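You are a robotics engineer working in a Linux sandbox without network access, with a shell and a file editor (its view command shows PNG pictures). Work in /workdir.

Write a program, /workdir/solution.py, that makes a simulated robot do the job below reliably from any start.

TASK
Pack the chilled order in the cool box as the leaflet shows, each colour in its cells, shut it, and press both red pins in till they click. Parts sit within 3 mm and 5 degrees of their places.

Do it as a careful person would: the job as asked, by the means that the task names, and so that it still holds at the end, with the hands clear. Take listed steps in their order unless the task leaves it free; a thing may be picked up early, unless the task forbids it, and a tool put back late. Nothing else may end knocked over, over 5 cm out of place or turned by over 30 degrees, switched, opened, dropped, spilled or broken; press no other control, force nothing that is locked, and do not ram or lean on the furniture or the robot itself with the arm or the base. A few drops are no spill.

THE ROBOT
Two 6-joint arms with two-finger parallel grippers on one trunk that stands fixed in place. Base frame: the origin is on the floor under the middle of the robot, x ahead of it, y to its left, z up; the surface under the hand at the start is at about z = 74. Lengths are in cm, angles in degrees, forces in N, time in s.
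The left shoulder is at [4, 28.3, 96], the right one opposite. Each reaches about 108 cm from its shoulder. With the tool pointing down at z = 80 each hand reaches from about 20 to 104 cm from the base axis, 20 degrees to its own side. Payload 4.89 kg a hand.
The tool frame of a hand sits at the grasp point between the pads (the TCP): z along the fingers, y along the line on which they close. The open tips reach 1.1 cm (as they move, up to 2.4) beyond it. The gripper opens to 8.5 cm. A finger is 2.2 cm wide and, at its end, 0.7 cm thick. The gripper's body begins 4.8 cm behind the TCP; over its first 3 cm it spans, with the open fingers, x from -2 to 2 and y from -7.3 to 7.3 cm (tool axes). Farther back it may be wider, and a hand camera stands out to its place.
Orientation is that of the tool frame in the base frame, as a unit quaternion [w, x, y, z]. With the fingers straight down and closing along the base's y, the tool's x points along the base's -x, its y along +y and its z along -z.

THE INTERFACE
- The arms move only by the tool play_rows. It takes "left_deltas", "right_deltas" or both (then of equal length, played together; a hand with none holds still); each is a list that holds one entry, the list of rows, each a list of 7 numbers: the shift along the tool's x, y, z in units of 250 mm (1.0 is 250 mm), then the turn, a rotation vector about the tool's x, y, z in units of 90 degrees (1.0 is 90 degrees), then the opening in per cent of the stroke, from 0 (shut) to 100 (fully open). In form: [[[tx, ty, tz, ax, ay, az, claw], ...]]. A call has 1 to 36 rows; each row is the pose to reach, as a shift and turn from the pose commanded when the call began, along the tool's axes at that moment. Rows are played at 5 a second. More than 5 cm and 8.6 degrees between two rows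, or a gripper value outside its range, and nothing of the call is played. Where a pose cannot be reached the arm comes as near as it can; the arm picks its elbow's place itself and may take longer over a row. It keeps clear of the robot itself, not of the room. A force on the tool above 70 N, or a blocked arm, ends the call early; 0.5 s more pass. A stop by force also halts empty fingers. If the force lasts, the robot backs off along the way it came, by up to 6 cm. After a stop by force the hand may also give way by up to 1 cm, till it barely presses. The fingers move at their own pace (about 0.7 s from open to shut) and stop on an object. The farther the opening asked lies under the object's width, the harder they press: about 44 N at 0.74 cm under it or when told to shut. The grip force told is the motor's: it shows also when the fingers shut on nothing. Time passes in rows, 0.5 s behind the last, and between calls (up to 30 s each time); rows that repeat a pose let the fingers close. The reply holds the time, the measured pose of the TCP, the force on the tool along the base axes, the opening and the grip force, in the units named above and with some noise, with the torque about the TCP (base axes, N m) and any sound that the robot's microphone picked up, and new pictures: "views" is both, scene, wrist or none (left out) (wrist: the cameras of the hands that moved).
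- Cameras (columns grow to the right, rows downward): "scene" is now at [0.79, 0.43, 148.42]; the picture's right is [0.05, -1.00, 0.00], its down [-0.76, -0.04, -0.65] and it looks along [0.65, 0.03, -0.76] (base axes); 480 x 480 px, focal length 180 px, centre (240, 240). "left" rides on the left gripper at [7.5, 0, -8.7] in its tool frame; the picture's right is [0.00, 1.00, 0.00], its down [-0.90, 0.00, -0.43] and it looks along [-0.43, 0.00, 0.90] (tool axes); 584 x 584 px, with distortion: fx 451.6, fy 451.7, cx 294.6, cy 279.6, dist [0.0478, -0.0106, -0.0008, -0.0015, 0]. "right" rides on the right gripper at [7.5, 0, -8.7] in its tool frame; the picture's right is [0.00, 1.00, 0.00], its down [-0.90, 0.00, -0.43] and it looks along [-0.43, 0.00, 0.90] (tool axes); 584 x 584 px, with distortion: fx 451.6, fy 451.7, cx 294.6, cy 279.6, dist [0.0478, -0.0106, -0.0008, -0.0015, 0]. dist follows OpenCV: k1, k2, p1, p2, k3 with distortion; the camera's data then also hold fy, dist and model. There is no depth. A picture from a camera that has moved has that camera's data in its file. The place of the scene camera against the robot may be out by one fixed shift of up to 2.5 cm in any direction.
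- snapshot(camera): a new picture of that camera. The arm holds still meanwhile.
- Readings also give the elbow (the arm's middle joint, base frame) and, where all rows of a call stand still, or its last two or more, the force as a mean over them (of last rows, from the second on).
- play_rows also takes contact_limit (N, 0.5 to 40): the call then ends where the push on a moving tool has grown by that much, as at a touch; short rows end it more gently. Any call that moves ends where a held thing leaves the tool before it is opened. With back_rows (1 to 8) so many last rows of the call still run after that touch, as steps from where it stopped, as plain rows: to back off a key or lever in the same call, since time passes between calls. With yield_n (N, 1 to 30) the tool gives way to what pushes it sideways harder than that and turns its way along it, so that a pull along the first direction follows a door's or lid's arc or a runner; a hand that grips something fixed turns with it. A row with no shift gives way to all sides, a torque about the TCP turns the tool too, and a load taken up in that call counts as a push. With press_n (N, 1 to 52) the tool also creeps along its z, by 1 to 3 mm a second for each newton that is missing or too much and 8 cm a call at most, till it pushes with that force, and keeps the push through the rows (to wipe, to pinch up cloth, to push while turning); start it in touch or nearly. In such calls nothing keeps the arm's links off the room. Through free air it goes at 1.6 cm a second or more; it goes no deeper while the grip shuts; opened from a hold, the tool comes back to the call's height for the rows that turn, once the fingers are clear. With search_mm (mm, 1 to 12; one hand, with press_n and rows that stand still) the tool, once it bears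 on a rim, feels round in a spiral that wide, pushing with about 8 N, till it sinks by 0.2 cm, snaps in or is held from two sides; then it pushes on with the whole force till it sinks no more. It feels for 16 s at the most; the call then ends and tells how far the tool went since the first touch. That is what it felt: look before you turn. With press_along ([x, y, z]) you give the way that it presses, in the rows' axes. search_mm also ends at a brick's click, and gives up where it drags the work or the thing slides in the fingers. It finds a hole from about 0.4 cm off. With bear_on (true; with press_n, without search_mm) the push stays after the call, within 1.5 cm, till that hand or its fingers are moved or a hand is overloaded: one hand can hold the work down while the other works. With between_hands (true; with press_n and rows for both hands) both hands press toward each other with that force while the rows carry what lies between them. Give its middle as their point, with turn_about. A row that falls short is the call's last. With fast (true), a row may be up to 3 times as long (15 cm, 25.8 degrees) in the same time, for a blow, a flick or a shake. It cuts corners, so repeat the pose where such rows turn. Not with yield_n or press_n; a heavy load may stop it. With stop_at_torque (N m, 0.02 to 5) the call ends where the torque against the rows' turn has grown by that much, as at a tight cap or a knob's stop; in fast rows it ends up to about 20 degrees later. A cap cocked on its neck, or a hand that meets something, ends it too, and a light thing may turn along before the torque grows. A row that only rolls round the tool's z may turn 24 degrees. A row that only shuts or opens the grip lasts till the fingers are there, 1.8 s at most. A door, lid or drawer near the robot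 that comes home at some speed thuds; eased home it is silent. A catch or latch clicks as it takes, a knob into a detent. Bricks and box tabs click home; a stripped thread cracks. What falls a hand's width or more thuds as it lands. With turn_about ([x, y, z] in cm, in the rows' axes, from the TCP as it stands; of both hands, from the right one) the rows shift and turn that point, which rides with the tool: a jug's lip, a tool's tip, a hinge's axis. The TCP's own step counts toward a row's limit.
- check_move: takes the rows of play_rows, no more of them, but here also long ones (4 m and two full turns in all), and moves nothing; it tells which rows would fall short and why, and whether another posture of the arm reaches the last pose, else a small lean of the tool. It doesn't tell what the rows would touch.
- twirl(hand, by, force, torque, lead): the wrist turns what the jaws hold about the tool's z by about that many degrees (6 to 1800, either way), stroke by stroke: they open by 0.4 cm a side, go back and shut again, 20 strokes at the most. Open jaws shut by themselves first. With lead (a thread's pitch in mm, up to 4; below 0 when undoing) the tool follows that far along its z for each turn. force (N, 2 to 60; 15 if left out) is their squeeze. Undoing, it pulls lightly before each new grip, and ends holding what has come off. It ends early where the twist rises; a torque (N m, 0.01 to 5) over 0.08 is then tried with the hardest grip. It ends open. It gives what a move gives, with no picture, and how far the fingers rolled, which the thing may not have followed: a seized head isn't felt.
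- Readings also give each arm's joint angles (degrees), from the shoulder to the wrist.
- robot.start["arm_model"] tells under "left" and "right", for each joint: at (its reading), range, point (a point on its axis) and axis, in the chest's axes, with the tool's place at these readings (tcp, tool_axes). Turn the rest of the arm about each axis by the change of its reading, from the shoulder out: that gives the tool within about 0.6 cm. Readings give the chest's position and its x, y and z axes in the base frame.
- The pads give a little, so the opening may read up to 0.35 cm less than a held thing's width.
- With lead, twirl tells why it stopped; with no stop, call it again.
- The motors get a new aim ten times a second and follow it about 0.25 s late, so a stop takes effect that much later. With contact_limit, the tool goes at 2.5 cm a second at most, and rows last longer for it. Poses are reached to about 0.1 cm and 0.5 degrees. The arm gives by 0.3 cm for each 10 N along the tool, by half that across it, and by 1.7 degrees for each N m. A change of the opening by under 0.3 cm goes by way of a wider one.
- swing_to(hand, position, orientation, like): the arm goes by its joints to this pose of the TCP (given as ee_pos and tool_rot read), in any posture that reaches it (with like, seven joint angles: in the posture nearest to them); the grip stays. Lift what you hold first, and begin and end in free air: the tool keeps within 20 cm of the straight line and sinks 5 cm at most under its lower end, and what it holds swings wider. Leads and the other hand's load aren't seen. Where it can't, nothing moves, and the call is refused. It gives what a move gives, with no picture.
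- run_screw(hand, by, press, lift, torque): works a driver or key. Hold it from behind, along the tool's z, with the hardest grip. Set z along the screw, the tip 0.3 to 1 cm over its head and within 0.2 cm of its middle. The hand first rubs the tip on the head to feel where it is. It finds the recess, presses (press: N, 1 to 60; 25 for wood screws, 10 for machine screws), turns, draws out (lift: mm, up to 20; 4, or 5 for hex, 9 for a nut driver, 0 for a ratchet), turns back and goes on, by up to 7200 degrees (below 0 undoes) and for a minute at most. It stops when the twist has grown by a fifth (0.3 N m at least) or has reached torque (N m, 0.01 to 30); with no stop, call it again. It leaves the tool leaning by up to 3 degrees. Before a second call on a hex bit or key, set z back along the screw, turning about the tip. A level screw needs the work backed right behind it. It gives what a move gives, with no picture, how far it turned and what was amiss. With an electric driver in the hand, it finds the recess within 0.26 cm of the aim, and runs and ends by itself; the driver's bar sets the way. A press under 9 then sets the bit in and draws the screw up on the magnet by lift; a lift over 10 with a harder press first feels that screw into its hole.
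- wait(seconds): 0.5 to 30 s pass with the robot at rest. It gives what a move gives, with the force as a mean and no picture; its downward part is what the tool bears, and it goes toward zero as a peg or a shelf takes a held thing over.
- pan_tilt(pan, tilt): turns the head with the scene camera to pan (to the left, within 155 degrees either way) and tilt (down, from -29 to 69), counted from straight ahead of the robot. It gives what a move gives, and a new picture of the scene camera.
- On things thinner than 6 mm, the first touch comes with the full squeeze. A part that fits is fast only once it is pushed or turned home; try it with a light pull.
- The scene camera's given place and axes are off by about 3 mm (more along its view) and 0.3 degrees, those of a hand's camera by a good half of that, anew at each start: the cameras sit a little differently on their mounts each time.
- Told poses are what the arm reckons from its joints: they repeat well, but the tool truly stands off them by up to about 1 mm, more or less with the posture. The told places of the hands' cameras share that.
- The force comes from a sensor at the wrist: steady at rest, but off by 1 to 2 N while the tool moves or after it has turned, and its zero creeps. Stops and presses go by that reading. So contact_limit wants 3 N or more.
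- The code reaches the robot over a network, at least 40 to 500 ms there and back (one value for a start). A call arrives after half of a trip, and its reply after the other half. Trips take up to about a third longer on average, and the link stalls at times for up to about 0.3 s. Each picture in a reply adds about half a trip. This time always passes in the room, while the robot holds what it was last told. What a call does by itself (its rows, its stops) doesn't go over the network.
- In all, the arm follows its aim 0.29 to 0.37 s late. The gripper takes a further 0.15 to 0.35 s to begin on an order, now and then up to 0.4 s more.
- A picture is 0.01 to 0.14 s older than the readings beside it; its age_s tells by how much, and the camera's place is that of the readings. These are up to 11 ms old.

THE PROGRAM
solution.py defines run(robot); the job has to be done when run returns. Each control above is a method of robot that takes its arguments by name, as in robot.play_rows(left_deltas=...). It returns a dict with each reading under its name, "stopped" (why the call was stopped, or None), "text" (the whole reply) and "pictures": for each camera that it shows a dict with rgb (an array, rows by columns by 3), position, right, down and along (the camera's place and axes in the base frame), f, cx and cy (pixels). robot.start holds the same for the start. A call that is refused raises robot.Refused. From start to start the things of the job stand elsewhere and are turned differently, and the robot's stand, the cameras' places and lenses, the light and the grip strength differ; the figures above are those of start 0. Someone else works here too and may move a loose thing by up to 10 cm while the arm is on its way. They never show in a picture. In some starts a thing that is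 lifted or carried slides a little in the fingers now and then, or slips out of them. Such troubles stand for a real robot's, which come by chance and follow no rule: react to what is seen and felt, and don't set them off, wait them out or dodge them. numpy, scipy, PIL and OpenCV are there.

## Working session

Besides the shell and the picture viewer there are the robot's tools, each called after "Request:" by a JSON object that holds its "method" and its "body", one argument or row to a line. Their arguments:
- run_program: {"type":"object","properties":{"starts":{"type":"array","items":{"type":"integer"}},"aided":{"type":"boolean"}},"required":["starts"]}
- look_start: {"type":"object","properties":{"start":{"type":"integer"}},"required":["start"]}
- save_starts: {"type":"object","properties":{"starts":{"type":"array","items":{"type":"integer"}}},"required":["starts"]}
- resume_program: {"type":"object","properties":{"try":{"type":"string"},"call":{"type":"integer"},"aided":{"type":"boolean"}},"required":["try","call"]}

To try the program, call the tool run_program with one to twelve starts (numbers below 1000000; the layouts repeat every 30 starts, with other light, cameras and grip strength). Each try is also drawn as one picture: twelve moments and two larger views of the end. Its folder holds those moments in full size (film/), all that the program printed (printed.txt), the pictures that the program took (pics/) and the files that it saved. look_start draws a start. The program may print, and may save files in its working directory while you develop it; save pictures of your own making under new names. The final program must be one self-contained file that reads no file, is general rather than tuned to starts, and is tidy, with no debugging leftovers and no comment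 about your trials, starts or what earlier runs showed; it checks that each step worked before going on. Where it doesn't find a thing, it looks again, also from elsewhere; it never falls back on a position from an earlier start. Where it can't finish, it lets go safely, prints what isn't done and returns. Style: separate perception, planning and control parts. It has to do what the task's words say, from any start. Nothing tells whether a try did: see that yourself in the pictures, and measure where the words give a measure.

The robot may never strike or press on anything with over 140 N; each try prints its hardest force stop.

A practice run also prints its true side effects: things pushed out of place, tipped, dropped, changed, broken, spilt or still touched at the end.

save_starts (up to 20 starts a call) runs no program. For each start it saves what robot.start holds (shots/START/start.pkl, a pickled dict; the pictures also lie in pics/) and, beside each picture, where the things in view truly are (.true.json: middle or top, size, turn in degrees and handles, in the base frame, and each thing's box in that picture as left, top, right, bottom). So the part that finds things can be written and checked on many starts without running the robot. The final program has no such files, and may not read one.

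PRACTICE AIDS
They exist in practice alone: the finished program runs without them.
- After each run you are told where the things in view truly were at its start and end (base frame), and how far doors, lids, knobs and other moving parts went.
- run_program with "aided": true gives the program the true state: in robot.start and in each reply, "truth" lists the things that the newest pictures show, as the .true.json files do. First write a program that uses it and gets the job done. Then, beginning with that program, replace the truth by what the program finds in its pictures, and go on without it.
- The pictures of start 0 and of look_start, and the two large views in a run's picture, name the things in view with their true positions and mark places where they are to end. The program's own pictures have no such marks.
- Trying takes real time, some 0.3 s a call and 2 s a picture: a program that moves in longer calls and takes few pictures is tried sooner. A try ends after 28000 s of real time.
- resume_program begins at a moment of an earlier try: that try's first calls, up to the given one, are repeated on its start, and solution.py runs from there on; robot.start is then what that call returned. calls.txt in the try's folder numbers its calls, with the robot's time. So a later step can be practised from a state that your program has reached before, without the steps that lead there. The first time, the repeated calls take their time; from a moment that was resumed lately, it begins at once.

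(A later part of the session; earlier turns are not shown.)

View /tmp/x.png

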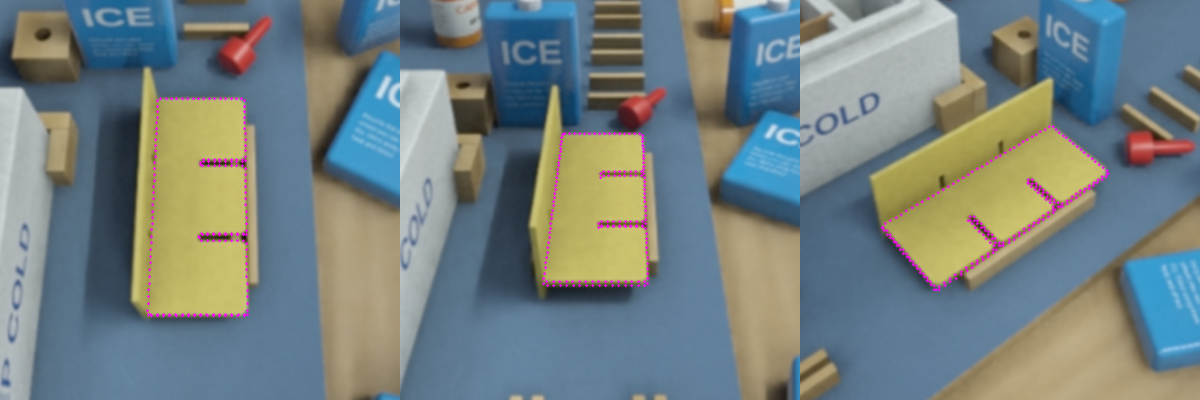

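```bash
cd /workdir && cat runs/011_start3/printed.txt | head -30; sed -n 1,40p runs/011_start3/log.txt | cut -c1-200; grep -h -A1 "^.*pick .*strip" runs/010_start{6,8}/log.txt | grep -v "^--" | head -3; grep -h "place w" runs/010_start6/log.txt | head -8; sed -n 1,45p runs/010_start8/log.txt | cut -c1-190
```

```text
tilt (0, 0, 0, 0) level 0.12 end [-0.02 -0.08  0.09] t17
tilt (0.12, 0, 0, 0) level 0.12 end [ 0.15 -0.01  0.08] t17
tilt (-0.12, 0, 0, 0) level 0.10 end [-0.09 -0.01  0.01] t17
tilt (0, 0.1, 0, 0) level 0.03 end [0.02 0.09 0.  ] t17
tilt (0, -0.1, 0, 0) level 0.05 end [ 0.04 -0.11 -0.01] t17
tilt (0, 0, 0.7, 0) level 0.06 end [-0.04 -0.04  0.03] t17
tilt (0.1, 0.08, -0.5, 0.15) level 0.04 end [ 0.15  0.06 -0.01] t17
tilt (-0.1, -0.08, 0.5, -0.15) level 0.04 end [-0.09 -0.09 -0.01] t17
tilt (0.1, -0.08, -0.5, -0.15) level 0.05 end [ 0.12 -0.05  0.  ] t17
tilt (-0.1, 0.08, 0.5, 0.15) level 0.04 end [-0.11  0.05  0.  ] t17
search4 (0, 0, 0, 0) level 0.03 end [ 0.   -0.02 -0.01] t12
search4 (0.12, 0, 0, 0) level 0.05 end [ 0.06 -0.11  0.  ] t18
search4 (-0.12, 0, 0, 0) level 0.04 end [ 0.   -0.09 -0.02] t17
search4 (0, 0.1, 0, 0) level 0.03 end [-0.03  0.    0.  ] t12
search4 (0, -0.1, 0, 0) level 0.03 end [ 0.02 -0.13 -0.02] t16
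search4 (0, 0, 0.7, 0) level 0.04 end [-0.07 -0.04 -0.04] t12
search4 (0.1, 0.08, -0.5, 0.15) level 0.40 end [ 0.19 -0.01  0.31] t17
search4 (-0.1, -0.08, 0.5, -0.15) level 0.28 end [-0.07 -0.03  0.28] t17
search4 (0.1, -0.08, -0.5, -0.15) level 0.34 end [-0.04 -0.11  0.25] t17
search4 (-0.1, 0.08, 0.5, 0.15) level 0.29 end [-0.08  0.03  4.54] t6
[0 0] pick brown strip left at[-19.06   8.46  77.72] tilt0 grip0 slant0/0 -> 1 [-2.1  0.  76.8]
[2 99]    measure_part q0.94 d(0.16 0.09 -0.01|-0.0 -0.3 -0.4)
[3 101]    measure_part q0.92 d(0.00 -0.00 -0.00|-0.0 -0.0 0.0)
[4 104]    . l 7 {'contact_limit': 5.0} [65.32 20.59 80.85] F [ 0.2 -0.5  0.5] M [0.07 0.02 0.01] w 1.58 0.1 
[7 112]    load foot [ 0.02 -0.03  0.01] angle 0.3
[7 112]    measure_landmark q0.98 d(0.06 0.06 -0.03|0.0 0.0 -0.3)
[10 121]    . l 22 {'contact_limit': 14.0} [81.22 12.02 87.45] F [0.3 0.  1.1] M [0.   0.05 0.02] w 0.29 22.0 stopped in row 18 (left hand): TOUCH
[14 130]     A [ 0.5 -2.2 -0.2] [0.05, 0.06, 0.0]
[15 135]     B [ 0.3 -0.6 -0.4] [0.09, 0.04, 0.01]
[16 140]    . l 21 {'contact_limit': 11.0} [82.27 12.06 82.47] F [0.4 0.7 1.6] M [-0.01  0.06 -0.01] w 0.29 21.7 stopped in row 21 (left hand): TOUCH
[19 149]    . l 22 {'contact_limit': 14.0} [81.22 12.04 87.45] F [-0.1  0.2  1.8] M [ 0.05 -0.03  0.01] w 0.29 22.2 stopped in row 18 (left hand): TOUCH
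[23 159]     A [-0.2 -3.5  0.8] [-0.13, 0.08, 0.04]
[24 164]     B [-0.7 -2.6  1.8] [-0.1, -0.16, 0.06]
[25 169]    . l 22 {'contact_limit': 11.0} [82.2  12.21 82.46] F [ 0.7 -1.1  1. ] M [0.   0.06 0.  ] w 0.29 22.1 stopped in row 22 (left hand): TOUCH
[28 178]    . l 21 {'contact_limit': 14.0} [81.22 12.05 87.43] F [-0.4 -0.3  1.7] M [0.12 0.02 0.04] w 0.29 22.6 stopped in row 18 (left hand): TOUCH
[32 188]     A [0.2 0.4 0.1] [-0.05, 0.03, 0.0]
[33 193]     B [-0.2  4.9  6.2] [-0.16, 0.14, 0.02]
[34 198]    . l 23 {'contact_limit': 11.0} [82.2  11.93 82.39] F [-0.5  3.   1.9] M [-0.06 -0.02 -0.04] w 0.29 21.8 stopped in row 23 (left hand): TOUCH
[37 207]    . l 22 {'contact_limit': 14.0} [81.3  12.18 87.36] F [-0.4  3.   2. ] M [-0.01  0.04 -0.03] w 0.29 21.6 stopped in row 19 (left hand): TOUCH
[41 217]     A [ 0.5 -1.4  0.9] [-0.09, 0.01, -0.02]
[42 222]     B [0.8 0.5 0.5] [-0.02, 0.03, -0.04]
[43 227]    . l 22 {'contact_limit': 11.0} [82.1  12.12 82.38] F [ 0.2 -0.1  1.3] M [ 0.   -0.11 -0.01] w 0.29 22.0 stopped in row 22 (left hand): TOUCH
[46 236]    . l 21 {'contact_limit': 14.0} [81.21 12.06 87.38] F [-0.1  0.1  0.9] M [-0.06  0.01  0.  ] w 0.29 22.5 stopped in row 18 (left hand): TOUCH
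[50 245]     A [-0.1 -1.6 -0.4] [-0.09, -0.03, -0.02]
[51 250]     B [ 0.4 -0.5  0.1] [0.06, 0.02, -0.03]
[52 256]    . l 22 {'contact_limit': 11.0} [82.31 12.13 82.37] F [-0.1  0.4  1.7] M [-0.05 -0.01  0.01] w 0.29 21.7 stopped in row 22 (left hand): TOUCH
[55 265]    . l 22 {'contact_limit': 14.0} [81.22 12.06 87.39] F [-0.4 -0.2  1.1] M [0.02 0.04 0.02] w 0.29 22.0 stopped in row 19 (left hand): TOUCH
[59 274]     A [-0.2 -1.2  0.3] [0.03, -0.01, 0.02]
[60 279]     B [0.2 0.9 1.6] [0.0, -0.03, -0.12]
[61 285]    . l 22 {'contact_limit': 11.0} [82.23 12.05 82.41] F [ 0.1 -0.4  0.7] M [ 0.06  0.05 -0.02] w 0.29 22.3 stopped in row 22 (left hand): TOUCH
[64 293]    . l 21 {'contact_limit': 14.0} [81.23 12.08 87.37] F [-0.4  0.1  1. ] M [-0.02 -0.05  0.02] w 0.29 21.4 stopped in row 18 (left hand): TOUCH
[68 303]     A [-0.5 -1.9  1.1] [-0.04, -0.04, 0.03]
[69 308]     B [ 0.7 -2.2  1.7] [-0.01, -0.01, 0.08]
[70 314]    . l 23 {'contact_limit': 11.0} [82.13 12.21 82.37] F [0.8 0.2 1.9] M [-0.11 -0.02  0.05] w 0.32 21.8 stopped in row 23 (left hand): TOUCH
[73 323]    . l 22 {'contact_limit': 14.0} [81.3  12.14 87.37] F [-0.5 -0.1  1.1] M [-0.04 -0.09  0.01] w 0.29 21.9 stopped in row 18 (left hand): TOUCH
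[77 332]     A [ 0.3 -0.2  0.1] [0.01, 0.02, 0.03]
[78 337]     B [0.4 0.8 0.3] [0.02, 0.0, 0.03]
[79 343]    . l 21 {'contact_limit': 11.0} [82.29 11.98 82.37] F [-0.4  0.   0.9] M [ 0.05 -0.06  0.  ] w 0.29 22.2 stopped in row 21 (left hand): TOUCH
[82 352]    . l 22 {'contact_limit': 14.0} [81.29 12.04 87.38] F [-0.9 -0.4  1.5] M [0.11 0.01 0.04] w 0.29 22.3 stopped in row 19 (left hand): TOUCH
[86 361]     A [-0.1 -2.7  0.2] [-0.01, 0.08, 0.02]
[24 90] pick brown strip right at[-19.     8.43  77.66] tilt0 grip0 slant0/0 -> 1 [-2.1  0.  76.8]
[25 103]    measure_part q0.93 d(0.01 -0.04 -0.01|0.1 -0.1 -0.5)
[36 149] pick brown strip left at[-14.01   8.51  77.62] tilt0 grip0 slant0/0 -> 0 [ 2.1  0.  76.8]
[29 113] place w0.29
[42 169] place w0.29
[54 204] place w0.29
[65 239] place w0.29
[77 278] place w2.11
[88 318] place w2.11
[99 353] place w2.08
[110 392] place w5.60
[24 89] update 21 views 8.5s missing [] gone [] new []
[24 89] pick brown strip left at[-18.97   8.42  77.64] tilt0 grip0 slant0/0 -> 1 [-2.1  0.  76.8]
[26 106]    measure_part q0.94 d(-0.01 0.02 -0.00|-0.1 -0.1 0.1)
[27 108]    measure_part q0.91 d(-0.00 -0.01 -0.00|-0.1 -0.1 0.1)
[28 111]    . l 8 {'contact_limit': 5.0} [65.3  20.5  80.76] F [ 0.3 -0.6  0.3] M [0.09 0.05 0.01] w 1.56 0.1 
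[30 116] place w0.27
[31 119]    load foot [-0.03  0.04  0.11] angle 0.4
[31 119]    measure_landmark q0.86 d(0.01 -0.01 -0.03|0.0 0.0 0.1)
[32 121] insert to [82.19 12.   82.26] from [82.24 11.95 88.8 ]
[33 128]    . l 31 {'contact_limit': 5.0} [82.2  12.04 82.37] F [ 0.  -1.4 -0.2] M [ 0.12 -0.01  0.  ] w 0.27 16.0 stopped in row 30 (left hand): TOUCH
[34 130]    . l 5 {'contact_limit': 11.0} [82.21 12.03 82.37] F [-0.4  0.6  1.6] M [-0.13 -0.04  0.02] w 0.27 16.4 stopped in row 5 (left hand): TOUCH
[36 134]    is_seated q0.97 d(0.03 0.06 0.02|-0.7 0.1 0.0)
[36 134] pick brown strip left at[-13.98   8.44  77.68] tilt0 grip0 slant0/0 -> 0 [ 2.1  0.  76.8]
[37 137]    measure_part q0.96 d(0.03 -0.02 -0.00|-0.0 0.0 -0.0)
[38 139]    measure_part q0.93 d(-0.00 0.01 0.00|-0.0 -0.1 0.0)
[39 142]    . l 8 {'contact_limit': 5.0} [70.27 20.48 80.81] F [-0.4  0.2 -0.4] M [-0.05 -0.05  0.01] w 1.6 0.0 
[41 147] place w0.27
[42 150]    load foot [-0.02  0.01 -0.06] angle 0.2
[42 150]    measure_landmark q0.85 d(-0.00 -0.01 -0.00|0.0 0.0 0.1)
[43 152] insert to [86.38 12.02 82.46] from [86.44 12.02 88.96]
[44 159]    . l 31 {'contact_limit': 5.0} [86.36 11.98 82.49] F [0.2 0.2 0.1] M [0.   0.02 0.  ] w 0.27 16.8 stopped in row 31 (left hand): TOUCH
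[45 161]    . l 5 {'contact_limit': 11.0} [86.38 11.97 82.47] F [-0.4  0.   1.1] M [0.03 0.01 0.  ] w 0.27 16.6 stopped in row 5 (left hand): TOUCH
[47 165]    is_seated q0.98 d(-0.09 0.08 0.02|-0.9 -0.2 0.1)
[47 165] pick yellow strip left at[-18.95  -8.05  77.72] tilt0 grip0 slant0/0 -> 0 [ 0.   2.1 76.8]
[48 168]    measure_part q1.00 d(-0.02 -0.00 -0.00|-0.0 0.1 -0.0)
[49 170]    measure_part q0.97 d(-0.00 0.00 -0.00|-0.1 -0.0 -0.0)
[50 173]    . l 8 {'contact_limit': 5.0} [65.26  3.96 80.85] F [-0.2  0.4 -0.4] M [-0.06 -0.02  0.  ] w 1.6 0.0 
[52 179] place w0.27
[53 183]    load foot [-0.05 -0.03 -0.09] angle 0.1
[53 183]    measure_landmark q0.95 d(-0.03 -0.00 -0.01|0.0 0.0 0.1)
[54 185] insert to [84.27 14.15 82.49] from [84.21 14.18 88.96]
[55 192]    . l 31 {'contact_limit': 5.0} [84.27 14.12 82.46] F [-0.3 -0.5  0. ] M [ 0.06 -0.06  0.01] w 0.27 16.2 stopped in row 30 (left hand): TOUCH
[56 194]    . l 5 {'contact_limit': 11.0} [84.3  14.11 82.48] F [-0.9  0.2  2.9] M [-0.04 -0.06 -0.01] w 0.27 16.0 stopped in row 5 (left hand): TOUCH
[58 198]    is_seated q1.00 d(-0.01 -0.04 0.01|0.2 0.8 0.2)
[58 198] pick yellow strip left at[-13.95  -8.03  77.77] tilt0 grip0 slant0/0 -> 1 [ 0.  -2.1 76.8]
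[59 203]    measure_part q1.00 d(0.00 -0.01 -0.00|-0.0 0.1 0.1)
[60 205]    measure_part q0.99 d(-0.03 0.00 -0.02|-0.0 0.1 -0.0)
[61 208]    . l 7 {'contact_limit': 5.0} [70.29  4.03 80.86] F [0.  1.2 0.7] M [-0.18 -0.01  0.  ] w 1.6 0.1 
[63 213] place w0.27
[64 217]    load foot [-0.01 -0.02 -0.06] angle 0.4
[64 217]    measure_landmark q0.89 d(-0.03 0.01 -0.01|0.0 0.0 0.2)
[65 219] insert to [84.21  9.95 82.45] from [84.2   9.96 88.94]
[66 226]    . l 31 {'contact_limit': 5.0} [84.2   9.93 82.49] F [ 0.1 -0.5  0.9] M [0.05 0.04 0.02] w 0.27 16.1 stopped in row 30 (left hand): TOUCH
[67 228]    . l 5 {'contact_limit': 11.0} [84.2   9.92 82.48] F [0.9 0.1 0.8] M [-0.02  0.1  -0.01] w 0.27 15.9 stopped in row 5 (left hand): TOUCH
[69 232]    is_seated q1.00 d(-0.05 -0.03 0.03|-0.4 0.3 0.2)
```

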